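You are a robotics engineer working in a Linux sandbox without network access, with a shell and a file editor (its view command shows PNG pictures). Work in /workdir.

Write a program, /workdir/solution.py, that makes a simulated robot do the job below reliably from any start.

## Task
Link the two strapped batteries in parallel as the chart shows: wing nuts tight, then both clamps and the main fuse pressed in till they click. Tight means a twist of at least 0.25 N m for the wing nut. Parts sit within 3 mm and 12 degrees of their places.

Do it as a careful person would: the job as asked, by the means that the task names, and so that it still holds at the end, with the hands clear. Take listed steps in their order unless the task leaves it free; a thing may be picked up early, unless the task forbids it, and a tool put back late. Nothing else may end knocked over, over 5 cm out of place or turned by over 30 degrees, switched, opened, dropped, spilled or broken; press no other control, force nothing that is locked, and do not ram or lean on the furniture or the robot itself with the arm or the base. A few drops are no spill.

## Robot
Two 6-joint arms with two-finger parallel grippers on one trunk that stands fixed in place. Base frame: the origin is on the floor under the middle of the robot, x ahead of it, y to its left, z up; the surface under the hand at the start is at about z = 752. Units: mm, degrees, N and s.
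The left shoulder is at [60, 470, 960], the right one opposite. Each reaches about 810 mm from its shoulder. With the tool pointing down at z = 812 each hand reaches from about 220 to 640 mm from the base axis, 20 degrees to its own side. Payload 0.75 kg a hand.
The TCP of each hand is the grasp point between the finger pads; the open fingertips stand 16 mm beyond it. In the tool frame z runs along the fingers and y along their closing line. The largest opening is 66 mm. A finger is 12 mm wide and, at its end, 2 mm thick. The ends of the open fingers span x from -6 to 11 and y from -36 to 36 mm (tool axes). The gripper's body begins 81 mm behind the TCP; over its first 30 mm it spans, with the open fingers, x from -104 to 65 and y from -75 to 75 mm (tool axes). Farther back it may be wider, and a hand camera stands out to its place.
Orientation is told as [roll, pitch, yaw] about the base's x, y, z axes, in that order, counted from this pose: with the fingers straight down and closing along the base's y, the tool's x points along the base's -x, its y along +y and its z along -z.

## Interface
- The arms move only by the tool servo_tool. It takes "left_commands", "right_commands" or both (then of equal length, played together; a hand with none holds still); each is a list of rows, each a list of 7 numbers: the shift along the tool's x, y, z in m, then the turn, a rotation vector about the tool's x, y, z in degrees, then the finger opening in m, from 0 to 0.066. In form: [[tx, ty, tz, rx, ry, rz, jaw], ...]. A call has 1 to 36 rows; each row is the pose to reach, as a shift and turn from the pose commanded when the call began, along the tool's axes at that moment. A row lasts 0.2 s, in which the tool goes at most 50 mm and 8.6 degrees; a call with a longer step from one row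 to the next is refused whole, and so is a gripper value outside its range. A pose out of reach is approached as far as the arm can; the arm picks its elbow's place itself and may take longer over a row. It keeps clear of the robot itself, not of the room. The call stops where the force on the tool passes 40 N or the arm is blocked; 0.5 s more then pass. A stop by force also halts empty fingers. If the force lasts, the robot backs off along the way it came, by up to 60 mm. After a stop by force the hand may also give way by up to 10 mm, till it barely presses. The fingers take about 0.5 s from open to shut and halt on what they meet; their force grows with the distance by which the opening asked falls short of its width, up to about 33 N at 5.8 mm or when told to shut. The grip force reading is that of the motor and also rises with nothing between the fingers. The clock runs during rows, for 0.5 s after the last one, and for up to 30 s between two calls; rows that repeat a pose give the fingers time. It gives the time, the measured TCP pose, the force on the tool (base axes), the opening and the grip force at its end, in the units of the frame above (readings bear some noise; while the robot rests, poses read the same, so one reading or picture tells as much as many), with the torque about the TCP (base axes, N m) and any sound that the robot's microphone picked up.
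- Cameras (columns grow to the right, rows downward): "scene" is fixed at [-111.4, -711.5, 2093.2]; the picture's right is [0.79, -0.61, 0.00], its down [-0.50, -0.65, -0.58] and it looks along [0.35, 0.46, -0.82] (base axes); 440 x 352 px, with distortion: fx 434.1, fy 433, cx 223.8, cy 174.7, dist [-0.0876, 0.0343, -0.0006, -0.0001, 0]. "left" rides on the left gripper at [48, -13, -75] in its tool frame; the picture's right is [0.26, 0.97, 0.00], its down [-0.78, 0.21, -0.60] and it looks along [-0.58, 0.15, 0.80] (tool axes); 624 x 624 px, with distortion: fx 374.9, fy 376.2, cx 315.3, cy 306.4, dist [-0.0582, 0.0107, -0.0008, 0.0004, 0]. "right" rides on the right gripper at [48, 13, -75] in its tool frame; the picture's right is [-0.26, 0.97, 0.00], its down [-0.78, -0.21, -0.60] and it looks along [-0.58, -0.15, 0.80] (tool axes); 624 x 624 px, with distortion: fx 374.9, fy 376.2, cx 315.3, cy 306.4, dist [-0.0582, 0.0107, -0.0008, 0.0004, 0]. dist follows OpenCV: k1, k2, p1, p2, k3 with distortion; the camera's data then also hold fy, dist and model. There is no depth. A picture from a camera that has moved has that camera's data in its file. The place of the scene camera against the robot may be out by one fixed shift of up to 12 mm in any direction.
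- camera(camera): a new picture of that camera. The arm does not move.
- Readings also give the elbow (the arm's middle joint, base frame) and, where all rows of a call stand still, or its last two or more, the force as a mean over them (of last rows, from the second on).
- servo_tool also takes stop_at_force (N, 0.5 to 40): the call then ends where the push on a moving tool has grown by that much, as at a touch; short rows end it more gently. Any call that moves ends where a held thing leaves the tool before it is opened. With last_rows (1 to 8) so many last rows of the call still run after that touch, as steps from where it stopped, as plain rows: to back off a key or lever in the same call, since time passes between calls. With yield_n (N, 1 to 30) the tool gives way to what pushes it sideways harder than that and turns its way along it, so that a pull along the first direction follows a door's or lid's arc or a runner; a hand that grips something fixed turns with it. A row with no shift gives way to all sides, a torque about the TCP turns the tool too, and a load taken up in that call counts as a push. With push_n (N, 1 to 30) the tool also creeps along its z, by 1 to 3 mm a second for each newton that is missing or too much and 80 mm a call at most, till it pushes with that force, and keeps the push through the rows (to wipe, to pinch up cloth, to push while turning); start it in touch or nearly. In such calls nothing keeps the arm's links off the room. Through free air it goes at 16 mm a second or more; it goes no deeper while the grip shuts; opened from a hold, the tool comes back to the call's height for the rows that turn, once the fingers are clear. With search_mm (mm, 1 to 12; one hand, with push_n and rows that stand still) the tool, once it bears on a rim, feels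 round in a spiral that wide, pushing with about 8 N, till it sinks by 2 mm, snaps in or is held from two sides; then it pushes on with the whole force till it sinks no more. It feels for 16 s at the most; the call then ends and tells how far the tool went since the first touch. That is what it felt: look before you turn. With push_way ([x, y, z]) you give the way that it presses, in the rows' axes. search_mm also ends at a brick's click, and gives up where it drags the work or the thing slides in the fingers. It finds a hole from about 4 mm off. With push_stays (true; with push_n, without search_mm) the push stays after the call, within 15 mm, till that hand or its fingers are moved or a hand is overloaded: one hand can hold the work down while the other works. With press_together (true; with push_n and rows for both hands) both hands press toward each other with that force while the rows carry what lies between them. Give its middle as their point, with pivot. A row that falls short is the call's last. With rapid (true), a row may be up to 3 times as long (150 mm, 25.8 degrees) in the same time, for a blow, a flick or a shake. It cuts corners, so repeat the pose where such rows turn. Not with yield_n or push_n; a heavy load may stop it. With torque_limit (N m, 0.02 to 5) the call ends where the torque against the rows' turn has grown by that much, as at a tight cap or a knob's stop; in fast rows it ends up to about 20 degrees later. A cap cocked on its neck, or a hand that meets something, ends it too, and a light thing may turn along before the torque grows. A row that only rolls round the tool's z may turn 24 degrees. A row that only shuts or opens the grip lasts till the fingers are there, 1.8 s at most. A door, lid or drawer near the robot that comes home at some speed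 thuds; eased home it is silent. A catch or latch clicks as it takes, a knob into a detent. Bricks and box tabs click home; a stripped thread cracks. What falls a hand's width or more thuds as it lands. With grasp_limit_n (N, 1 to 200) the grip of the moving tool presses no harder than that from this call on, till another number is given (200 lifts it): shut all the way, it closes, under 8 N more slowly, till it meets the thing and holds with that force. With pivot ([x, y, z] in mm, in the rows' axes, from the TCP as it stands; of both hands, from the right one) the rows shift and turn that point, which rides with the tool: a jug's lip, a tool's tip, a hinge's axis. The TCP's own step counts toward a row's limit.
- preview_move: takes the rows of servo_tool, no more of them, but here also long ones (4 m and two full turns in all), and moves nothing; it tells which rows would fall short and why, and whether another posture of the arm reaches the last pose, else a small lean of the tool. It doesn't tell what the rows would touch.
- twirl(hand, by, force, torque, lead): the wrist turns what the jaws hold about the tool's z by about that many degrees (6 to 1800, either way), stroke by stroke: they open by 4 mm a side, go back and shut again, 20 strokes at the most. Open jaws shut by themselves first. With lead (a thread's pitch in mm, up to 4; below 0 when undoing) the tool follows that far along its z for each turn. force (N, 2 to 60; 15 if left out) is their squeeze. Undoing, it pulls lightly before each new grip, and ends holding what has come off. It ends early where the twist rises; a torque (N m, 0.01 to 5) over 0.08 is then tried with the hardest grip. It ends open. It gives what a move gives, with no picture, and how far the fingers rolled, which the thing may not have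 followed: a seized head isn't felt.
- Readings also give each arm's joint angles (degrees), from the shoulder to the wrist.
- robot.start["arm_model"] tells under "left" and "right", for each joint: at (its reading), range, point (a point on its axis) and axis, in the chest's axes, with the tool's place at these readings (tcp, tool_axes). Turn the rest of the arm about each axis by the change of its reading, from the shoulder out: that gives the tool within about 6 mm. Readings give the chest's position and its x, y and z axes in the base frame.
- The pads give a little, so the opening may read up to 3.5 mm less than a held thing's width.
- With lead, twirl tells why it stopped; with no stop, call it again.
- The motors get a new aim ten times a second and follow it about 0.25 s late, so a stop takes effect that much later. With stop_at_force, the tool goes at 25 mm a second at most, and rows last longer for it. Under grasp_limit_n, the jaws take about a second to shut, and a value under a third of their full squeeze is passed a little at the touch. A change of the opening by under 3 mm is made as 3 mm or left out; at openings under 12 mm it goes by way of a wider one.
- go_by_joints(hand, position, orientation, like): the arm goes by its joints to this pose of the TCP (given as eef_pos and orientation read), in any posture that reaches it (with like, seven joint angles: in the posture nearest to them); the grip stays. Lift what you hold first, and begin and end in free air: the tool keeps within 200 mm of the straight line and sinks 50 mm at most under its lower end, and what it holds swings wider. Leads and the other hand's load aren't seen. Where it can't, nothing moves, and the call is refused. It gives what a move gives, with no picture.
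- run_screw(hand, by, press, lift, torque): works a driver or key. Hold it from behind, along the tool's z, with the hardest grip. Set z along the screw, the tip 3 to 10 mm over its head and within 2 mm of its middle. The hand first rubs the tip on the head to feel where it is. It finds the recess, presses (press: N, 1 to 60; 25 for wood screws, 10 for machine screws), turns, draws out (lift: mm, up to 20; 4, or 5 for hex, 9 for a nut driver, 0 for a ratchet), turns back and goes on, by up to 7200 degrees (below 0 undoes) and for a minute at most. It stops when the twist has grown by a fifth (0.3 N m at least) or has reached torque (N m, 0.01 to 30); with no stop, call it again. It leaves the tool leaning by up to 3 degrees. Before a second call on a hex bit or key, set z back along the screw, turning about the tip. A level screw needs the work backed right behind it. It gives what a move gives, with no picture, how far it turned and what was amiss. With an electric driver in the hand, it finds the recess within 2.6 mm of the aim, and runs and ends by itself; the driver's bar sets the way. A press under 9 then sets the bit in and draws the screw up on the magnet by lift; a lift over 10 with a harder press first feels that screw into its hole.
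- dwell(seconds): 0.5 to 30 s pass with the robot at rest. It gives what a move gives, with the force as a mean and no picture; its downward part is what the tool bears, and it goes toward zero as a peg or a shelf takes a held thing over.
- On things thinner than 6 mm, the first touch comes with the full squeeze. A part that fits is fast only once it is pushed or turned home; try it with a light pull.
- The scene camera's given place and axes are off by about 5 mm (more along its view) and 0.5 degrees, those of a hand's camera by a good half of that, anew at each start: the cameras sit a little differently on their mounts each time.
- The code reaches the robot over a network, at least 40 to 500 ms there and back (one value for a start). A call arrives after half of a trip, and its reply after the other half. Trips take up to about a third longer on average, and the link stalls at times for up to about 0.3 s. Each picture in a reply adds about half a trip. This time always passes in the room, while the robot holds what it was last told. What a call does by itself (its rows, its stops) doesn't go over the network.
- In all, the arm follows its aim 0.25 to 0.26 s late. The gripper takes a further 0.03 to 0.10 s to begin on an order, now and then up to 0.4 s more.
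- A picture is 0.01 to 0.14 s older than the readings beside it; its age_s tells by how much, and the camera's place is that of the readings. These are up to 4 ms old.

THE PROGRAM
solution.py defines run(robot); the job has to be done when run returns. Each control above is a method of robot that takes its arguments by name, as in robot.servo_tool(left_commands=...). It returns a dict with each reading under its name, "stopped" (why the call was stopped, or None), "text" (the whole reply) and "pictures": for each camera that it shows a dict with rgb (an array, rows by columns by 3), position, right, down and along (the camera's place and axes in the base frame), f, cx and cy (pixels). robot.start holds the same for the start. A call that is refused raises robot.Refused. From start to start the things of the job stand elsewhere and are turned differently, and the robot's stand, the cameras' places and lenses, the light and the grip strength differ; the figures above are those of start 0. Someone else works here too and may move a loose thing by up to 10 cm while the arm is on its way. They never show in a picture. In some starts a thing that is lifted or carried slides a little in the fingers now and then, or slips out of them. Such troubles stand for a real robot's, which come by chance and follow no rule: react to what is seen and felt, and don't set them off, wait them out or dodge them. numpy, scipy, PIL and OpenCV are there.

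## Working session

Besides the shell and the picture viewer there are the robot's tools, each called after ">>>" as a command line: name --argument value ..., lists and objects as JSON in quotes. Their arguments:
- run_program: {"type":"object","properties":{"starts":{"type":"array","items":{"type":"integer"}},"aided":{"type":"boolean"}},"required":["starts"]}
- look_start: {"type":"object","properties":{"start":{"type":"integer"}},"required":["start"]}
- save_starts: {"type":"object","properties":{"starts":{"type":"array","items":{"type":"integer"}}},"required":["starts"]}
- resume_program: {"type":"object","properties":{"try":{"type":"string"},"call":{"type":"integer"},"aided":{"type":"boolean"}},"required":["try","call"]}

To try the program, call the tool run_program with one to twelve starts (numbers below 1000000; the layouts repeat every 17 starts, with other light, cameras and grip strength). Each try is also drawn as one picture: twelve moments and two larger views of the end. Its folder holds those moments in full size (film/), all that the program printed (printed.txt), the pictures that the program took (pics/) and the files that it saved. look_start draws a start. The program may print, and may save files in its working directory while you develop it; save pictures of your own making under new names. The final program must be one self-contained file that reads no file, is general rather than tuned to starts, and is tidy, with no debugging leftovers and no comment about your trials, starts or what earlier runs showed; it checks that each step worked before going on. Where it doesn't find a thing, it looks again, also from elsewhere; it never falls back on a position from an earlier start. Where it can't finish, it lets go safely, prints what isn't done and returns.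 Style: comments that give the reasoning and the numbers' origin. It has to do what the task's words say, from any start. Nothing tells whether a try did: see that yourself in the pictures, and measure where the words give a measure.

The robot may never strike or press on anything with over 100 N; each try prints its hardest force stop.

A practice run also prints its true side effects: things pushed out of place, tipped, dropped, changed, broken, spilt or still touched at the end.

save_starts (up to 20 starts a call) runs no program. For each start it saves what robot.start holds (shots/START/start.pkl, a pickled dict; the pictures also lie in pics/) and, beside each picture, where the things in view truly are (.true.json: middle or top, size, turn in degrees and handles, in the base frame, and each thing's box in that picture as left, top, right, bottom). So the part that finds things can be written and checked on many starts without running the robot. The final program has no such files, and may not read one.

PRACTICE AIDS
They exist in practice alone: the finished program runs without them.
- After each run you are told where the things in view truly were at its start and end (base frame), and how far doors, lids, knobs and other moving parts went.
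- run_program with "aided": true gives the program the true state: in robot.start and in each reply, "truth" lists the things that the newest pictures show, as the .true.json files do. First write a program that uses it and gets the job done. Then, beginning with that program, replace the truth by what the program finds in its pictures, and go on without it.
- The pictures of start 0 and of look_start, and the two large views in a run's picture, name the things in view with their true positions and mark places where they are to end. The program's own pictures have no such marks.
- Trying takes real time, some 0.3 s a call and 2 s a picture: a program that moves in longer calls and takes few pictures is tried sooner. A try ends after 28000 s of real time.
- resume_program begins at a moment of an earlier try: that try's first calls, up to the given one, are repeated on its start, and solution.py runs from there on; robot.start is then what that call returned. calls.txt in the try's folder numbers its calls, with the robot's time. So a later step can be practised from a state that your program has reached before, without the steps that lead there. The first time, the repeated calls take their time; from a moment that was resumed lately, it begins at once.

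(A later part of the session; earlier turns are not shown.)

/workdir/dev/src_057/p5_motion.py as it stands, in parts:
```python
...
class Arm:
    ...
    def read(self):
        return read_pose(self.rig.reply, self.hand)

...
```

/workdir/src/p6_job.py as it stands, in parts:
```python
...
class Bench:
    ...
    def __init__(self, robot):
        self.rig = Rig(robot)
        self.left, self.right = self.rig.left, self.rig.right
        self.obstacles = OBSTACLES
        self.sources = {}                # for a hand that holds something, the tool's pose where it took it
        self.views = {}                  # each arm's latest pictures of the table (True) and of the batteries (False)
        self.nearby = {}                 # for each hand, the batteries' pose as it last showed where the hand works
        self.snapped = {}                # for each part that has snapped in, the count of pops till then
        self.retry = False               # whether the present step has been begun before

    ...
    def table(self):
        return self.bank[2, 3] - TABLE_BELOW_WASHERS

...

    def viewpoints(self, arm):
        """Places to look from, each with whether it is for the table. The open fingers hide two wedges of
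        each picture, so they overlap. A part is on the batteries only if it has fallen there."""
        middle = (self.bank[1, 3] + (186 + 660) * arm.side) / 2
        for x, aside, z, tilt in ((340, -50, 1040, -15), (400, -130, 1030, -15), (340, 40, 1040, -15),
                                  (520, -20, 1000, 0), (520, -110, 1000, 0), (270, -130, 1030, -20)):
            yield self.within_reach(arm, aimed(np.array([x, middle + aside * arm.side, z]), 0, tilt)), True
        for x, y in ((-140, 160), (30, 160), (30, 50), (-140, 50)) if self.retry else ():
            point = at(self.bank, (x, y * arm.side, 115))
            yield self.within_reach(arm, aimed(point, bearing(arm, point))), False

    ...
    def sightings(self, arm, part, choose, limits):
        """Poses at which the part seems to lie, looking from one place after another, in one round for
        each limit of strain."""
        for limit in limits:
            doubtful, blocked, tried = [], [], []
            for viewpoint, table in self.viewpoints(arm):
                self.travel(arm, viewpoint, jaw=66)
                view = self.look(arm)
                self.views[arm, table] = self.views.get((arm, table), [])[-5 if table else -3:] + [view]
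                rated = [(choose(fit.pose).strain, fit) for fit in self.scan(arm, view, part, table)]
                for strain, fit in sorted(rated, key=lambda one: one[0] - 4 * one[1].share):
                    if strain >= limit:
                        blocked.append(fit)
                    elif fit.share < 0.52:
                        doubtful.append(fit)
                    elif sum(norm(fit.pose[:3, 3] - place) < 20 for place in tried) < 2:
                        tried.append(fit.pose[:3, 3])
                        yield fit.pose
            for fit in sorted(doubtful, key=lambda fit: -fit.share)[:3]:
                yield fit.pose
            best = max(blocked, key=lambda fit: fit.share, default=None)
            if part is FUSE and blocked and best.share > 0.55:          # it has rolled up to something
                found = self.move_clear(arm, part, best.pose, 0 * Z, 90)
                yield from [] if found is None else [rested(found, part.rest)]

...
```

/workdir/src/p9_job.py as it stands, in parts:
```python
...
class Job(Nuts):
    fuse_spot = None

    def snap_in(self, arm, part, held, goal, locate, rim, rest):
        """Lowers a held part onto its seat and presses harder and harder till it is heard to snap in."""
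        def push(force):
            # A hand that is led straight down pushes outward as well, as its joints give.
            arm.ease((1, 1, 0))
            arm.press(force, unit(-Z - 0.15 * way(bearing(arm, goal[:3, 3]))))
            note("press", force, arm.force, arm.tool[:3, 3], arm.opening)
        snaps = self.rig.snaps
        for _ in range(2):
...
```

```bash
cd /workdir && cat src/p7_links.py src/p8_nuts.py | head -c 29000
```

```text
# ------------------------------------------------------------------ the links
# A link is stiff: its rings lie as far apart as the studs, and each lug points 28 degrees off the line
# between them. No arm reaches both batteries' far studs, so each arm fits the ring on its own side.

LUG_SPLAY = 28.0
LINK_SWING = 8.6            # the free ring comes down 30 mm beside its stud, short of the post


def stud(arm, end):
    """A stud on this arm's side, in the batteries' frame; end is -1 for + (near) and 1 for - (far)."""
    return np.array([end * STUD_X, arm.side * TERMINAL_Y, 0.0])


class Links(Bench):
    def tipped(self, ring, tip):
        """A ring tipped about the line between the link's two studs, which doesn't lift the other ring."""
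        return turned_about(ring, ring[:3, 3], -self.bank[:3, 1] * tip)

    def ring_tip(self, arm, goal, hold):
        """How far to tip a ring over its stud, with the strain then. A tipped hand reaches farther, and
        the hole still passes the stud up to 20 degrees."""
        def strain(tip):
            tool = self.tipped(shifted(goal, Z * 14), tip) @ hold
            return self.strain(arm, tool) + (tip / 15) ** 2 + max(12 - self.gap(tool), 0) ** 2 / 25
        return min((strain(tip), tip) for tip in (0, 5, 10, 15))

    def lug_hold(self, arm, found, goal):
        """The hold on a lug that suits both where it lies and where it goes."""
        def hold(tilt, lean):
            # Close to the ring, which then levers little, but 4 mm clear of the neck: that is wider than
            # the barrel and would be pinched at a corner.
            tool = low_hold(0 * X, 0, tilt, lean)
            tool = shifted(tool, X * (23 - at(tool, (FINGER_TIP_X[1], 0, FINGER_TIP_Z))[0]))
            return Hold(tool, self.strain(arm, found @ tool) + self.ring_tip(arm, goal, tool)[0]
                        + (lean / 15) ** 2 + (tilt / 100) ** 2)
        if angle_between(found[:3, 0], goal[:3, 0]) > 85:       # the link's other end
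            return Hold(hold(3, 0).tool, np.inf)
        return easiest(hold(tilt, lean) for tilt in range(3, 53, 4) for lean in (0, -5, 5, -10, 10))

    def ring_goal(self, arm, end, swing):
        """A lug on this arm's stud, with the link swung about that stud toward the posts by an angle."""
        yaw = heading(-self.bank[:3, 1] * arm.side) + (LUG_SPLAY - swing) * arm.side * end
        return upright(at(self.bank, stud(arm, end)), yaw)

    def first_ring(self, arm, lug, end, found=None):
        """Brings the link, and puts the ring by which it is carried on this arm's stud."""
        goal = self.ring_goal(arm, end, LINK_SWING)
        held = self.fetch(arm, lug, lambda found: self.lug_hold(arm, found, goal), found)
        # Its way keeps off the table's and the batteries' edges, over which it would be lost if it slipped.
        inward = X * np.clip(self.bank[0, 3] - 65 - arm.aim[0, 3], 0, 120)
        self.move(arm, self.within_reach(arm, shifted(arm.aim, Z * 80)),
                  self.raised(arm, shifted(arm.aim, inward), LIFTED), speed=25)
        for shift, height in ((-70 * end * X, LIFTED), (0 * X, 110)):
            held = self.still_held(arm, lug, self.look(arm), held)
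            if self.ring_tip(arm, goal, inv(held))[0] > AWKWARD:
                raise Trouble(f"the {lug.name} swung round in the fingers")
            self.move(arm, self.raised(arm, shifted(goal, shift) @ inv(held), height), speed=22)
        self.thread_ring(arm, lug, held, goal, stud(arm, end))
        self.park(arm)

    def free_lug(self, arm, end, swing):
        """The lug on this arm's side of a link that is swung about the other stud toward the posts."""
        pivot = at(self.bank, stud(arm, end) * [1, -1, 1])
        return turned_about(self.ring_goal(arm, end, 0), pivot, Z * swing * arm.side * end)

    def find_free_lug(self, arm, lug, end):
        """Looks along the circle that the free ring can lie on. Gives the lug's pose, or None."""
        hold = self.lug_hold(arm, self.free_lug(arm, end, LINK_SWING), self.ring_goal(arm, end, 0)).tool
        best = None
        for swing in (LINK_SWING / 2, 20, -8):
            self.travel(arm, self.within_reach(arm, backed_off(self.free_lug(arm, end, swing) @ hold, 75)), 66)
            view = self.look(arm)
            # A cable that was bent on the way shortens the link and turns the lug; or that lies on the stud.
            for bend, height in ((0, 0), (0, 4), (12, 0), (24, 0), (0, STUD_HEIGHT)):
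                bent = upright(X * bend + Z * height, bend * arm.side * end)
                guesses = [self.free_lug(arm, end, swing + more) @ bent for more in range(-10, 11, 2)]
                fit = view.find(lug.shape, guesses, spread(3, 3, 2, 3, 3, 5), 2)
                if fit.count > 30 and (best is None or fit.share ** 2 * fit.count > best.share ** 2 * best.count):
                    best = fit
                if best is not None and best.share > 0.65:
                    break
            note("second", swing, best and (best.share, best.count, change_to(self.ring_goal(arm, end, 0), best.pose)))
            if best is not None and best.share > 0.5:
                break
        return levelled(best.pose) if best is not None and best.share > 0.42 else None

    def other_ring(self, arm, lug, end):
        """Puts the free ring of a link on this arm's stud. False if it can't be got at."""
        goal = self.ring_goal(arm, end, 0)
        for _ in range(3):
            found = self.find_free_lug(arm, lug, end)
            hold = None if found is None else self.lug_hold(arm, found, goal)
            if hold is None or hold.strain > AWKWARD:
                break
            if norm((found[:3, 3] - goal[:3, 3]) / [4, 4, 7]) < 1:         # it has dropped on by itself
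                return True
            self.travel(arm, self.within_reach(arm, backed_off(found @ hold.tool, 60)), lug.width + lug.play)
            held = self.take(arm, lug, found, hold.tool)
            if held is not None:
                self.thread_ring(arm, lug, held, goal, stud(arm, end))
                return True
        self.park(arm)
        return False

    def ring_on(self, arm, lug, end):
        """The pose of the lug whose ring is on this arm's stud, or None. It then hides the brass washer."""
        place = stud(arm, end)
        self.travel(arm, self.viewing(arm, at(self.bank, place), 55), 66)
        view = self.look(arm)
        target = at(self.near(view, place), place)
        guesses = [pose(target + Z * height, self.ring_goal(arm, end, swing)[:3, :3])
                   for height in (0, 4) for swing in range(-24, 33, 8)]
        fit = view.find(lug.shape, guesses, spread(1.5, 1.5, 2, 4, 4, 5))
        bare = view.share_of(YELLOW, target + circle(8, 0, range(0, 360, 10)))
        note("ring on", fit.share, fit.count, fit.pose[:3, 3] - target, bare)
        self.park(arm)
        on = bare < 0.35 and fit.share > 0.3 and norm((fit.pose[:3, 3] - target) / [5, 5, 9]) < 1
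        return levelled(fit.pose) if on else None

    def fit_link(self, first, second, colour, end):
        lug = LUGS[colour]
        on = [arm for arm in (first, second) if self.retry and self.ring_on(arm, lug, end) is not None]
        if len(on) == 2:
            return
        if on == [second]:
            first, second = second, first
        elif not on:
            self.first_ring(first, lug, end)
        if not self.other_ring(second, lug, end):
            # The free end has swung out of reach: the link is laid anew.
            self.first_ring(first, lug, end, self.ring_on(first, lug, end))
            self.other_ring(second, lug, end)
        # Lifting the second ring may lever the first one off, so both are looked at.
        if any(self.ring_on(arm, lug, end) is None for arm in (second, first)):
            raise Trouble(f"a {lug.name} is not on its stud")

    def thread_ring(self, arm, lug, held, goal, place):
        """Lowers a held ring over a stud. The hole has 0.6 mm of play, about what the arm can aim for, so
        the ring is rubbed round on the stud's top under a light press until the camera sees it sink.
        Askew on that top it may lie 2.5 mm lower, so it has to be seen well below that."""
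        def tool(height, aside=0 * Z):
            return self.tipped(pose(target + Z * height + aside, goal[:3, :3]), tip) @ inv(held)
        target, tip, lowered = goal[:3, 3], self.ring_tip(arm, goal, inv(held))[1], False
        # Of a tipped ring the rim comes down first; over the near studs a fingertip does.
        lowest = 1.0 + tip * (0.2 if place[0] > 0 else 0.45)
        self.move(arm, self.within_reach(arm, tool(STUD_HEIGHT + 9)), speed=12)
        for attempt in range(11):
            view = self.look(arm)
            held = self.still_held(arm, lug, view, held)
            target = at(self.near(view, place), place)
            off = at(view.tool @ held, 0 * Z) - target
            note("ring", off, turn_of(view.tool[:3, :3] @ held[:3, :3] @ goal[:3, :3].T), arm.joints, stretch(arm.hand, arm.tool))
            if off[2] < STUD_HEIGHT - 4.5 and norm(off[:2]) < 4.5:
                arm.go(tool(lowest), speed=5, free=False)
                return self.let_go(arm, height=30)
            lowered = not lowered and off[2] < STUD_HEIGHT - 1.7 and norm(off[:2]) < 2.7
            if lowered:
                arm.go(tool(lowest), speed=5, free=False)
                continue
            if self.ring_tip(arm, goal, inv(held))[0] > AWKWARD:
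                raise Trouble(f"the {lug.name} swung round in the fingers")
            self.move(arm, tool(STUD_HEIGHT + 4), speed=6)
            arm.settle(tool(STUD_HEIGHT + 4), held[:3, 3])
            low = STUD_HEIGHT - 4.5 - min(attempt, 4)
            # Across its reach the arm is so soft that a stuck ring needs a much wider lead.
            oval = turn(Z * bearing(arm, target)) * [1.5 + 0.3 * attempt, 1.5 + 1.5 * min(attempt, 3), 0]
            rubs = [tool(low, oval @ way(angle)) for angle in range(0, 361, 60)]
            arm.go(tool(low + 1), *rubs, tool(low - 1), speed=4, free=False)
        raise Trouble(f"the {lug.name} would not go over its stud")


# ------------------------------------------------------------------ the wing nuts
# A nut rests 11 mm over the washer on the stud's tip and seats 6.5 turns (8 mm) lower. From there its
# twist grows by 0.024 N m a degree, so the 0.25 N m that are asked take 11 degrees.
# Angles of the wings and of the hand count clockwise, the way that tightens, from the shoulder's direction.

NUT_REST, NUT_SEAT = 11.0, 2.8
NUT_GRIP, NUT_PAD = Z * 19.5, np.array([3.5, 0.0, 10.0])        # the pads cover the wings' ends
NUT_JAW = NUT.width + NUT.play
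FORK_JAW, FORK_ENTRY, FORK_ROLL = 26.0, 150.0, 103.0            # half a turn and 26 degrees of play
STROKE_JAW, STROKE_CORNER = 36.0, np.array([-2.0, 0.0, FINGER_TIP_Z])
STROKE_VIEW = (1, -24, 18, 40)                                  # as stroke_pose takes it
WRENCH_TILT = 55.0
TWIST = 0.45        # N m as read: the 0.25 that are asked, 0.12 for the wrist's friction, and a margin


def rolled(tool, angle):
    return tool @ upright(0 * Z, angle)


def wing_angle(arm, nut, least):
    return (bearing(arm, nut[:3, 3]) - heading(nut[:3, 0]) - least) % 180 + least


class Nuts(Links):
    def nut_hold(self, arm, found, place):
        """The hold on a nut's wing tips that suits both where it lies and the stud."""
        over = at(self.bank, place + Z * 17) + NUT_GRIP

        def hold(yaw, tilt):
            tool = aimed(NUT_GRIP, yaw, tilt, 0, NUT_PAD)
            poses = [found @ tool] + [aimed(over, bearing(arm, over) + swing, tilt, 0, NUT_PAD) for swing in (15, -15)]
            return Hold(tool, sum(self.strain(arm, one) for one in poses) + (tilt / 100) ** 2)
        return easiest(hold(yaw, tilt) for yaw in (90, -90) for tilt in range(0, 58, 3))

    def any_hold(self, arm, found):
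        """The easiest hold on an upright nut, by its wing tips or across its hub."""
        tools = [aimed(NUT_GRIP, yaw, tilt, 0, NUT_PAD) for yaw in (90, -90) for tilt in range(-30, 51, 10)]
        tools += [aimed(Z * 7, yaw, tilt, 0, PAD) for yaw in (0, 180) for tilt in range(-10, 31, 10)]
        return easiest(Hold(tool, self.strain(arm, found @ tool) + (1 + tool[2, 2]) / 3) for tool in tools)

    def fallen_hold(self, arm, found, overhead=None):
        """The hold on a fallen nut's wing tips. One that leans far over from the wings' side is best: the
        hand can then swing to the other side, by up to 50 or 32 degrees, and so stand the nut up."""
        slope = np.degrees(np.arcsin(found[2, 0]))

        def hold(side, tilt):
            tool = low_hold(self.ground(at(found, Z * 17)), heading(found[:3, 0]) + 90 * side, tilt,
                            -0.4 * slope * side, NUT_JAW)
            up = found[:3, 2] @ tool[:3, :3]
            needed = np.degrees(np.arctan2(-up[0], -up[2]))
            return Hold(inv(found) @ tool, self.low_strain(arm, tool, NUT_JAW, overhead) + 50 * (abs(slope) > 28)
                        + max(needed - 50, -32 - needed, 0) / 25 + (tilt / 150) ** 2)
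        return easiest(hold(side, tilt) for side in (1, -1) for tilt in range(-36, 51, 6))

    def lying_nut(self, arm, point):
        """Looks closely at a place. Gives the best fit of a nut there, however it lies, and the picture."""
        self.travel(arm, self.viewing(arm, point, 60), 66)
        view = self.look(arm)
        fits = [fit._replace(pose=rested(fit.pose, part.rest)) for part in LYING_NUTS for fit in view.scan(
            part, self.ground(point)[2], lambda points: norm((points - point)[:, :2], axis=1) < 26)]
        fits = [fit for fit in fits if not self.fitted(NUT, fit.pose)]
        best = max(fits, key=lambda fit: fit.share * fit.count ** 0.25, default=Match(pose(point), None, 0.0, 0.0))
        note("lying", point, round(best.share, 2), int(best.count), round(angle_between(best.pose[:3, 2], Z)), at(best.pose, NUT_MIDDLE))
        return best, view

    def turn_nut(self, arm, found, hold, place):
        """Takes a nut and sets it down in the open, as nearly upright as the hand can turn it.
        Gives its pose then, or None if it wasn't taken."""
        self.travel(arm, self.within_reach(arm, backed_off(found @ hold, 60)), NUT_JAW)
        held = self.take(arm, NUT, found, hold)
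        if held is None:
            return None
        # Let go at a slant, a nut falls onto its base; it would topple from 44 degrees on.
        rests = [(pose(Z * HUB_RADIUS * np.sin(np.radians(slant)), turn(X * slant)), (slant / 24) ** 2)
                 for slant in (0, 12, 24, 32)] + [(ON_SIDE, 5), (ON_TIPS, 6)]
        options = [(self.strain(arm, upright(spot, yaw) @ rest @ inv(held)) + cost, upright(spot, yaw), rest)
                   for spot in self.free_spots(arm) for yaw in range(0, 360, 30) for rest, cost in rests]
        _, spot, rest = min(sorted(options, key=lambda one: one[0])[:40], key=lambda one: one[0] + (
            self.nut_hold(arm, one[1], place) if one[2][2, 2] > 0.5 else self.fallen_hold(arm, one[1] @ one[2])).strain)
        note("lay out", _, spot[:3, 3], heading(spot[:3, 0]), turn_of(rest[:3, :3]), len(options))
        self.set_down(arm, NUT, held, spot @ rest)
        return spot @ rest

    def lay_out_nut(self, arm, place):
        """Finds a nut that has fallen over or lies awkwardly, and sets it down anew till it can go to a stud.
        Gives its pose then. One that leans on something fits poorly, and is just taken into the open."""
        specks = [speck for table in (True, False) for speck in self.overhead(arm, table).specks()]
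        looks, failed = [], False
        for _, point in sorted(specks, key=lambda speck: -speck[0])[:5]:
            if not any(fit.share > 0.55 for fit, _ in looks):
                looks.append(self.lying_nut(arm, point))
        for _ in range(7 if looks else 0):
            fit, view = max(looks, key=lambda look: look[0].share)
            found, stands = fit.pose, fit.pose[2, 2] > 0.9
            if fit.share < 0.36:
                break
            if stands and fit.share > 0.55 and self.nut_hold(arm, found, place).strain < EASY:
                return found
            overhead = self.overhead(arm, not self.up_top(found[:3, 3]), [view])
            hold = self.any_hold(arm, found) if stands else self.fallen_hold(arm, found, overhead)
            if failed or fit.share < 0.55 or hold.strain > AWKWARD / 2:
                laid = self.move_clear(arm, NUT, found, NUT_MIDDLE, 15, overhead)
            else:
                laid = self.turn_nut(arm, found, hold.tool, place)
            if laid is None and failed:
                break
            failed, looks = laid is None, [self.lying_nut(arm, at(found if laid is None else laid, NUT_MIDDLE))]
        raise Trouble("no wing nut was found that can be picked up")

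    def fetch_nut(self, arm, place):
        found = None
        for _ in range(3):
            held = self.try_fetch(arm, NUT, lambda found: self.nut_hold(arm, found, place), (EASY,), found)
            if held is not None:
                return held
            found = self.lay_out_nut(arm, place)
        raise Trouble("no wing nut was picked up")

    def start_nut(self, arm, place):
        """Fetches a nut, feels it onto a stud and gives it the first turn under a light press."""
        held = self.fetch_nut(arm, place)
        # The hand starts 15 degrees short of facing outward, to end as far beyond it.
        yaw = bearing(arm, at(self.bank, place)) + 15 + 90 * np.sign(held[1, 0])
        goal = upright(at(self.bank, place), yaw)
        self.carry(arm, held, shifted(goal, Z * 30))
        held, _ = self.lower_onto(arm, NUT, held, goal, lambda view: upright(at(self.near(view, place), place), yaw),
                                  STUD_HEIGHT, NUT_REST + 1.2)
        note("engage from a", wing_angle(arm, arm.tool @ held, 0))
        pressed, centre = shifted(arm.tool, -Z * 2), at(arm.tool, held[:3, 3])
        arm.go(*[turned_about(pressed, centre, -Z * angle) for angle in range(0, 31, 5)], free=False)
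        arm.ease()
        nut = levelled(arm.tool @ held)
        self.let_go(arm, NUT.play, 20)
        return nut

    def see_nut(self, view, nut, doubt=1.0):
        """The pose of a nut on a stud, turned any way and near where it last was."""
        guesses = [upright(nut[:3, 3], yaw) for yaw in range(0, 180, 15)]
        fit = view.find(NUT.shape, guesses, spread(doubt, doubt, doubt, 1, 1, 5), 1)
        note("." if fit.share > 0.6 and doubt == 1 else "nut", round(fit.share, 2), int(fit.count), fit.pose[:3, 3] - nut[:3, 3], "h", at(inv(self.bank), fit.pose[:3, 3])[2], "a", wing_angle(getattr(self, view.hand), fit.pose, 0), "true", truth_a(getattr(self, view.hand), fit.pose))
        if fit.share < 0.4:
            raise Trouble("a wing nut is no longer on its stud")
        return levelled(fit.pose)

    # -------------------------------------------------------------- near studs

    def enter_fork(self, arm, nut):
        """Lowers the open fingers on both sides of a nut, till their tips are 5 mm over the lug's sleeve and 8 mm
        under the top of the seated wings. Gives the roll at which they stand between the wings."""
        def fork(height):
            tip = np.r_[nut[:2, 3], washer + height]
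            options = (aimed(tip, bearing(arm, tip), tilt, 0, Z * FINGER_TIP_Z) for tilt in range(0, 31, 2))
            return next(tool for tool in options if stretch(arm.hand, tool) < EASY_STRETCH - 5)
        washer, place = self.bank[2, 3], stud(arm, -1)
        self.move(arm, fork(48), jaw=NUT_JAW, speed=20)
        view = self.look(arm)
        nut, washer = self.see_nut(view, nut, 2.0), at(self.near(view, place), place)[2]
        self.move(arm, fork(48), fork(17.5), speed=8)
        arm.settle(fork(17.5), Z * FINGER_TIP_Z)
        arm.relax()
        note("fork", change_to(fork(17.5), arm.tool))
        return wing_angle(arm, nut, FORK_ENTRY - FORK_ROLL) - FORK_ENTRY

    def fork_down(self, arm, nut):
        """Runs a nut down and tightens it with the wrist's roll: the half-open fingers stand between the
        wings like a fork, and open to roll back."""
        for _ in range(3):
            start = self.enter_fork(arm, nut)
            base, angle, tight = arm.last, 0, False
            for _ in range(16):
                if arm.roll(base, angle, start, NUT_JAW):
                    break
                arm.grip(FORK_JAW)
                if arm.roll(base, start, FORK_ROLL, FORK_JAW, torque_limit=0.35):
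                    note("stopped", _, arm.joints, arm.torque, arm.opening)
                    tight = self.tighten(arm)
                    break
                arm.grip(NUT_JAW)
                angle, start = FORK_ROLL, -FORK_ROLL
            arm.grip(NUT_JAW)
            self.rise(arm, 30)
            if tight:
                return True
        return False

    def tighten(self, arm):
        """Rolls the fork on in small steps, from where it is free of the wings, till it bears the twist.
        A jolt can end a fast roll too, but the readings at rest don't show jolts."""
        base = arm.last
        arm.roll(base, 0, -30, FORK_JAW)
        twists = []
        for angle in range(-24, 61, 6):
            if arm.roll(base, angle - 6, angle, FORK_JAW):
                return False
            twists.append(arm.torque[2])
            if twists[-1] - max(twists[0], 0) > TWIST:
                break
        note("tighten", angle, np.array(twists), arm.joints, arm.force, arm.opening)
        arm.roll(base, angle, angle - 25, FORK_JAW)
        return twists[-1] - max(twists[0], 0) > TWIST

    # -------------------------------------------------------------- far studs
    # They are only reached with the hand tilted far out, where it can't roll round the stud. There the
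    # left finger pokes a wing outward and the right one sweeps the next across, a quarter turn each.

    def stroke_pose(self, arm, nut, finger, out, left, up):
        """The tool with the outer corner of one finger (1 left, -1 right) at a place beside the nut.
        Sideways it swings about the shoulder, so that only the first joint moves."""
        centre = nut[:3, 3]
        yaw, distance = bearing(arm, centre), norm((centre - shoulder(arm.hand))[:2])
        # The least tilt from 45 degrees on with which the end of a poke is well in reach.
        end = np.r_[centre[:2], self.bank[2, 3] + 20] + way(yaw) * 14
        tilt = next((tilt for tilt in range(45, 55)
                     if stretch(arm.hand, aimed(end, yaw, tilt, 0, STROKE_CORNER)) < 586), 55)
        tool = aimed(centre + way(yaw) * out + Z * up, yaw, tilt, 0, STROKE_CORNER)
        swing = np.degrees((left - finger * STROKE_JAW / 2) / (distance + out))
        return turned_about(tool, shoulder(arm.hand), Z * swing)

    def stroke(self, arm, nut, last, close):
        """Plays the stroke that suits the wings' angle. Gives its name."""
        # In a quick sideways move the soft first joint trails by this much.
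        lag = 17 * (norm((nut[:3, 3] - shoulder(arm.hand))[:2]) / 660) ** 2
        angle = wing_angle(arm, nut, 48)
        if angle < 143:
            name, entry = "poke", (1, -20, 11.5, 17)
            path = (1, -13, 11.5, 13), (1, -3, 11.5, 13), (1, 14, 9 - 0.55 * lag, 13)
        else:
            name, entry = "sweep", (-1, 12 if angle < 190 else -9, -24, 15)
            path = ((-1, entry[1], -11, 15), (-1, -13, lag - 1, 15), (-1, -13, lag + 8, 15), (-1, -12, lag + 8, 15),
                    (-1, -4, 12 + 0.6 * lag, 15), (-1, -19, 12, 17), (1, -21, 11.5, 17), (1, -20, 11.5, 17))
        if last in (name, None) or angle > 190:
            entry = self.stroke_pose(arm, nut, *entry)
            above = self.within_reach(arm, shifted(entry, Z * 22))
            self.rise(arm, above[2, 3] - arm.tool[2, 3])
            self.move(arm, above, entry, jaw=STROKE_JAW, speed=12)
        # The arm is stiff outward: a poke that meets a seated nut has to stop at the touch.
        options = {"free": False, "stop_at_force": 22} if name == "poke" and close else {"free": name == "sweep"}
        arm.go(*[self.stroke_pose(arm, nut, *point) for point in path], speed=9, **options)
        return name

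    def wrench_pose(self, arm, nut, angle, limits):
        """The tool across the wings, turned by an angle: by a swing as far as the reach allows, then by
        a roll, which turns the line of the fingers by 0.8 of itself."""
        swing = np.clip(angle, *limits)
        yaw = bearing(arm, nut[:3, 3]) - swing
        tool = rolled(aimed(0 * Z, yaw, WRENCH_TILT), (angle - swing) / 0.8)
        return shifted(tool, at(nut, NUT_GRIP) + 5 * way(yaw) - at(tool, NUT_PAD))

    def wrench(self, arm, nut):
        """Shuts the fingers on the wings and swings the hand on. With the wings at 88 to 165 degrees to the
        hand, friction on their ends or the squeeze on their faces gives 0.5 N m or more. Beyond a swing of
        27 degrees a finger would stand on the lug's barrel. Gives the twist that the nut bore."""
        def fits(swing):
            tool = self.wrench_pose(arm, nut, swing, (-90, 90))
            return stretch(arm.hand, tool) < 590 and self.gap(tool) > 4
        limits = [sense * next((swing for swing in range(15, 27, 2) if not fits(sense * (swing + 2))), 27)
                  for sense in (-1, 1)]
        least, most = limits[0] - 16, limits[1] + 32
        angle = wing_angle(arm, nut, least + 82)
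        start = np.clip(np.clip(angle - 120, limits[0], limits[1] - 20), angle - 160, angle - 92)
        start = np.clip(start, least, most)
        end = min(start + np.clip(angle - start - 75, 10, 30), most)
        note("wrench", limits, "a", angle, "from", start, "to", end)
        entry = self.wrench_pose(arm, nut, start, limits)
        above = self.within_reach(arm, shifted(entry, Z * 25))
        self.rise(arm, above[2, 3] - arm.tool[2, 3])
        self.move(arm, above, jaw=NUT_JAW + 4, speed=20)
        self.move(arm, entry, speed=8)
        arm.settle(entry, NUT_PAD, 1.5, 2)
        arm.grip(0)
        note("shut", arm.opening, change_to(entry, arm.tool), arm.force, arm.torque)
        arm.go(*[self.wrench_pose(arm, nut, step, limits) for step in np.linspace(start, end, 8)], spin=4, free=False)
        note("swung", arm.opening, change_to(arm.aim, arm.tool), arm.force, arm.torque)
        twist = arm.torque[2] + np.cross(arm.tool[:3, 3] - nut[:3, 3], arm.force)[2] / 1000
        arm.grip(NUT_JAW - 2)
        self.rise(arm, 25)
        self.move(arm, self.stroke_pose(arm, nut, *STROKE_VIEW), speed=20)
        return twist

    def stroke_down(self, arm, nut):
        """Runs a nut down stroke by stroke, and wrenches it where a stroke falls short. It is tight when
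        it has borne the twist, or has been wrenched on by 12 degrees from where it bore half of that."""
        def turned():
            nonlocal nut
            before, nut = nut, self.see_nut(self.look(arm), nut)
            return (heading(before[:3, 0]) - heading(nut[:3, 0]) + 35) % 180 - 35
        self.move(arm, self.stroke_pose(arm, nut, *STROKE_VIEW), speed=15)
        nut = self.see_nut(self.look(arm), nut, 2.0)
        last, total, gains = None, 0, []
        for _ in range(60):
            last = self.stroke(arm, nut, last, self.retry or total > 1700)
            gain = turned()
            note(last if gain < 9 else '.', last, gain, total, wing_angle(arm, nut, 0))
            if gain > 8:
                total, gains = total + gain, []
                continue
            twist, gain = self.wrench(arm, nut), turned()
            note("gain", gain, twist)
            last, total, gains = None, total + gain, gains + [gain] if twist > TWIST / 2 else []
            if twist > TWIST and gain > -5 or sum(gains[1:]) > 12:
                return True
        return False

    def nut_on(self, arm, place):
        """The pose of the nut on a stud, at any height of its thread, or None."""
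        self.travel(arm, self.viewing(arm, at(self.bank, place + Z * 12), 50), 66)
        view = self.look(arm)
        guesses = [upright(at(self.bank, place + Z * height), yaw) for height in (4, 10) for yaw in range(0, 180, 15)]
        fit = view.find(NUT.shape, guesses, spread(1.5, 1.5, 2.5, 1, 1, 5), 1)
        height = at(inv(self.near(view, place)), fit.pose[:3, 3])[2]
        note("nut on", fit.share, fit.count, height, wing_angle(arm, fit.pose, 0), truth_a(arm, fit.pose))
        return (levelled(fit.pose), height) if fit.share > 0.5 else (None, None)

    def fit_nut(self, arm, end):
        place = stud(arm, end)
        nut = self.nut_on(arm, place)[0] if self.retry else None
        if nut is None:
            nut = self.start_nut(arm, place)
        tight = self.stroke_down(arm, nut) if end > 0 else self.fork_down(arm, nut)
        self.rise(arm, 15)
        nut, height = self.nut_on(arm, place)
        if not tight or nut 
```

```bash
cd /workdir && cp -r src dev/src_058 && python - <<'E'
import re
def sub(f,a,b):
    s=open(f).read(); assert s.count(a)==1,(f,a,s.count(a)); open(f,'w').write(s.replace(a,b))
sub('src/p6_job.py','''    def viewpoints(self, arm):
        """Places to look from, each with whether it is for the table. The open fingers hide two wedges of
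        each picture, so they overlap. A part is on the batteries only if it has fallen there."""''','''    def viewpoints(self, arm, part):
        """Places to look from, each with whether it is for the table. The open fingers hide two wedges of
        each picture, so they overlap. A part is on the batteries only if it has fallen or been laid there."""''')
sub('src/p6_job.py','''        for x, y in ((-140, 160), (30, 160), (30, 50), (-140, 50)) if self.retry else ():''','''        laid = part is FUSE and self.fuse_spot is not None
        for x, y in ((-140, 160), (30, 160), (30, 50), (-140, 50)) if self.retry or laid else ():''')
sub('src/p6_job.py','self.viewpoints(arm):','self.viewpoints(arm, part):')
sub('src/p6_job.py','''        self.retry = False               # whether''','''        self.fuse_spot = None            # where the fuse was laid for the other hand
        self.retry = False               # whether''')
sub('src/p9_job.py','''    fuse_spot = None

''','')
E
sed -n 8,16p src/p9_job.py; python dev/build.py && python dev/lint.py; wc solution.py; cp solution.py dev/final_059.py; sed -n 1,200p solution.py
```

```text
PUSHES = (16, 23, 30, 30)                                           # N; the task gives up to 30 for push fits


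class Job(Nuts):
    def snap_in(self, arm, part, held, goal, locate, rim, rest):
        """Lowers a held part onto its seat and presses harder and harder till it is heard to snap in."""
        def push(force):
            # A hand that is led straight down pushes outward as well, as its joints give.
            arm.ease((1, 1, 0))
2416 lines; long: []
unused def run
undefined set()
  2416  16529 128622 solution.py
"""Links two strapped batteries in parallel, in the order of the chart that stands behind them:

1. the red link over the + studs and the black link over the - studs,
2. a wing nut on each stud, tight,
3. the red clamp on the right + post and the black clamp on the left - post, till they click,
4. the main fuse into its holder, till it clicks.

The motors' readings are off by some degrees, so each hand camera is first calibrated on the fingers and
on the batteries. Every part is found by fitting its outline to the edges of a picture, measured again in
the hand, and lowered onto a seat that the same picture shows. Each step is checked by sight, twist or
sound, and is begun again from what is then found if it didn't work. Units: mm, degrees, N, N m.
"""
from collections import namedtuple
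from copy import copy
from itertools import chain, dropwhile

import cv2
import numpy as np
from scipy.spatial import ConvexHull
from scipy.spatial.transform import Rotation

# ------------------------------------------------------------------ poses
# A pose is a 4 x 4 matrix (mm). A small change of one is six numbers: a shift (mm) and a turn
# about its own origin (a rotation vector in degrees), both along the outer frame's axes.

X, Y, Z = np.eye(3)
HANDS = ("left", "right")
SIDE = {"left": 1.0, "right": -1.0}
DOWN = np.diag([-1.0, 1.0, -1.0])       # the tool's axes at orientation [0, 0, 0]
inv = np.linalg.inv
norm = np.linalg.norm


def unit(v):
    return v / np.maximum(norm(v, axis=-1, keepdims=True), 1e-9)


def turn(vector):
    return Rotation.from_rotvec(vector, degrees=True).as_matrix()


def turn_of(rotation):
    return Rotation.from_matrix(rotation).as_rotvec(degrees=True)


def pose(place=(0, 0, 0), rotation=np.eye(3)):
    result = np.eye(4)
    result[:3, :3], result[:3, 3] = rotation, place
    return result


def upright(place, yaw=0.0):
    return pose(place, turn(Z * yaw))


def at(frame, points):
    return np.asarray(points, float) @ frame[:3, :3].T + frame[:3, 3]


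def shifted(frame, shift):
    return pose(frame[:3, 3] + shift, frame[:3, :3])


def nudged(frame, change):
    return pose(frame[:3, 3] + change[:3], turn(change[3:]) @ frame[:3, :3])


def change_to(start, end):
    return np.r_[end[:3, 3] - start[:3, 3], turn_of(end[:3, :3] @ start[:3, :3].T)]


def turned_about(frame, point, vector):
    rotation = turn(vector)
    return pose(point + rotation @ (frame[:3, 3] - point), rotation @ frame[:3, :3])


def heading(vector):
    return np.degrees(np.arctan2(vector[1], vector[0]))


def way(yaw):
    return turn(Z * yaw)[:, 0]


def wrap(angle, period=360.0):
    return (angle + period / 2) % period - period / 2


def angle_between(a, b):
    return np.degrees(np.arccos(np.clip(unit(a) @ unit(b), -1, 1)))


def in_axes(covariance, rotation):
    """The covariance of a pose change, given along the rotation's axes, in the outer frame's."""
    both = np.kron(np.eye(2), rotation)
    return both @ covariance @ both.T


def carried(covariance, offset):
    """The covariance of a pose change, told about a point this far from its origin."""
    lever = np.eye(6)
    lever[:3, 3:] = np.cross(np.radians(np.eye(3)), offset).T
    return lever @ covariance @ lever.T


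def spread(*sigmas):
    return np.diag(np.square(sigmas, dtype=float))


# ------------------------------------------------------------------ the arms' kinematics
# Lengths and joint ranges from robot.start["arm_model"]; the joint that never moves is left out.

UPPER_ARM, FOREARM, WRIST_TO_TCP = np.array([60.0, 0.0, 300.0]), 300.0, 199.7
FULL_REACH = norm(UPPER_ARM) + FOREARM
JOINT_HIGH = np.array([175, 70, 178, 175, 126, 175])


def shoulder(hand):
    return np.array([60.0, 470.0 * SIDE[hand], 960.0])


def _about_y(angle):
    return np.array([[np.cos(angle), 0, np.sin(angle)], [0, 1, 0], [-np.sin(angle), 0, np.cos(angle)]])


def _about_z(angle):
    return np.array([[np.cos(angle), -np.sin(angle), 0], [np.sin(angle), np.cos(angle), 0], [0, 0, 1]])


def forward(hand, joints):
    q, sense = np.radians(joints), -SIDE[hand]
    upper = _about_z(sense * q[0]) @ _about_y(q[1])
    lower = upper @ _about_y(q[2])
    tool = lower @ _about_z(sense * q[3]) @ _about_y(q[4]) @ _about_z(sense * q[5])
    return pose(shoulder(hand) + upper @ UPPER_ARM + lower[:, 2] * FOREARM + tool[:, 2] * WRIST_TO_TCP, tool)


def stretch(hand, tool):
    """The distance from the shoulder to the wrist."""
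    return norm(tool[:3, 3] - tool[:3, 2] * WRIST_TO_TCP - shoulder(hand))


def backward(hand, tool, like=None):
    """The joints for a pose, elbow up; beyond the reach, those of the stretched arm.
    The wrist bends forward, unless the joints given as like show that it has turned over."""
    wrist = tool[:3, 3] - tool[:3, 2] * WRIST_TO_TCP - shoulder(hand)
    upper, crank, sense = norm(UPPER_ARM), np.arctan2(UPPER_ARM[0], UPPER_ARM[2]), -SIDE[hand]
    bend = np.arccos(np.clip((wrist @ wrist - upper ** 2 - FOREARM ** 2) / (2 * upper * FOREARM), -1, 1))
    swing = np.arctan2(wrist[1], wrist[0])
    lean = (np.arctan2(norm(wrist[:2]), wrist[2]) - crank
            - np.arctan2(FOREARM * np.sin(bend), upper + FOREARM * np.cos(bend)))
    rest = (_about_z(swing) @ _about_y(lean + bend + crank)).T @ tool[:3, :3]
    joints = np.degrees([sense * swing, lean, bend + crank, sense * np.arctan2(rest[1, 2], rest[0, 2]),
                         np.arccos(np.clip(rest[2, 2], -1, 1)), sense * np.arctan2(rest[2, 1], -rest[2, 0])])
    if like is not None and abs(wrap(joints[3] - like[3])) > 90:
        joints[3:] = wrap(joints[3] + 180), -joints[4], wrap(joints[5] + 180)
    return joints


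def aimed(place, yaw=0.0, tilt=0.0, lean=0.0, point=(0, 0, 0)):
    """A tool pose with a point of the tool at a place. The fingers point down and close across the
    heading yaw; tilt swings them out along that heading, and lean to its left."""
    rotation = turn(Z * yaw) @ turn(X * lean) @ turn(-Y * tilt) @ DOWN
    return pose(place - rotation @ point, rotation)


def levelled(frame):
    return upright(frame[:3, 3], heading(frame[:3, 0]))


# ------------------------------------------------------------------ shapes and their edges
# Things are found by laying a wire model over a picture and pulling its edges onto the picture's.
# An edge's kind says how its inner side differs from its outer one.

ANY, LIGHT, DARK, RED, YELLOW, BLUE, UNYELLOW, HIDDEN = range(8)
KIND_CHANNEL = np.array([0, 0, 0, 1, 2, 2, 2])          # brightness, redness, yellowness
KIND_SIGN = np.array([0, 1, -1, 1, 1, -1, -1])
CHANNELS = np.array([[0.33, 0.34, 0.33], [1.0, -1.0, 0.0], [0.5, 0.5, -1.0]], np.float32)


class Shape:
    """Edge samples plus the convex solids that may hide them."""

    def __init__(self, step=2.0):
        self.step = step
        self.rows, self.cones, self.solids = [], [], []

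    def _add(self, points, tangent, out, face1, face2, outline, crease):
        vectors = np.broadcast_arrays(points, tangent, out, face1, face2)
        self.rows.append(np.c_[np.hstack(vectors), np.tile([outline, crease], (len(points), 1))])

    def _fractions(self, length, step=None):
        count = max(1, int(round(length / (step or self.step))))
        return (np.arange(count)[:, None] + 0.5) / count

    def line(self, a, b, out, kind, step=None):
        """An edge that shows from every side."""
        a, b = np.asarray(a, float), np.asarray(b, float)
        self._add(a + (b - a) * self._fractions(norm(b - a), step), unit(b - a), out, 0 * Z, 0 * Z, kind, kind)
        return self
```

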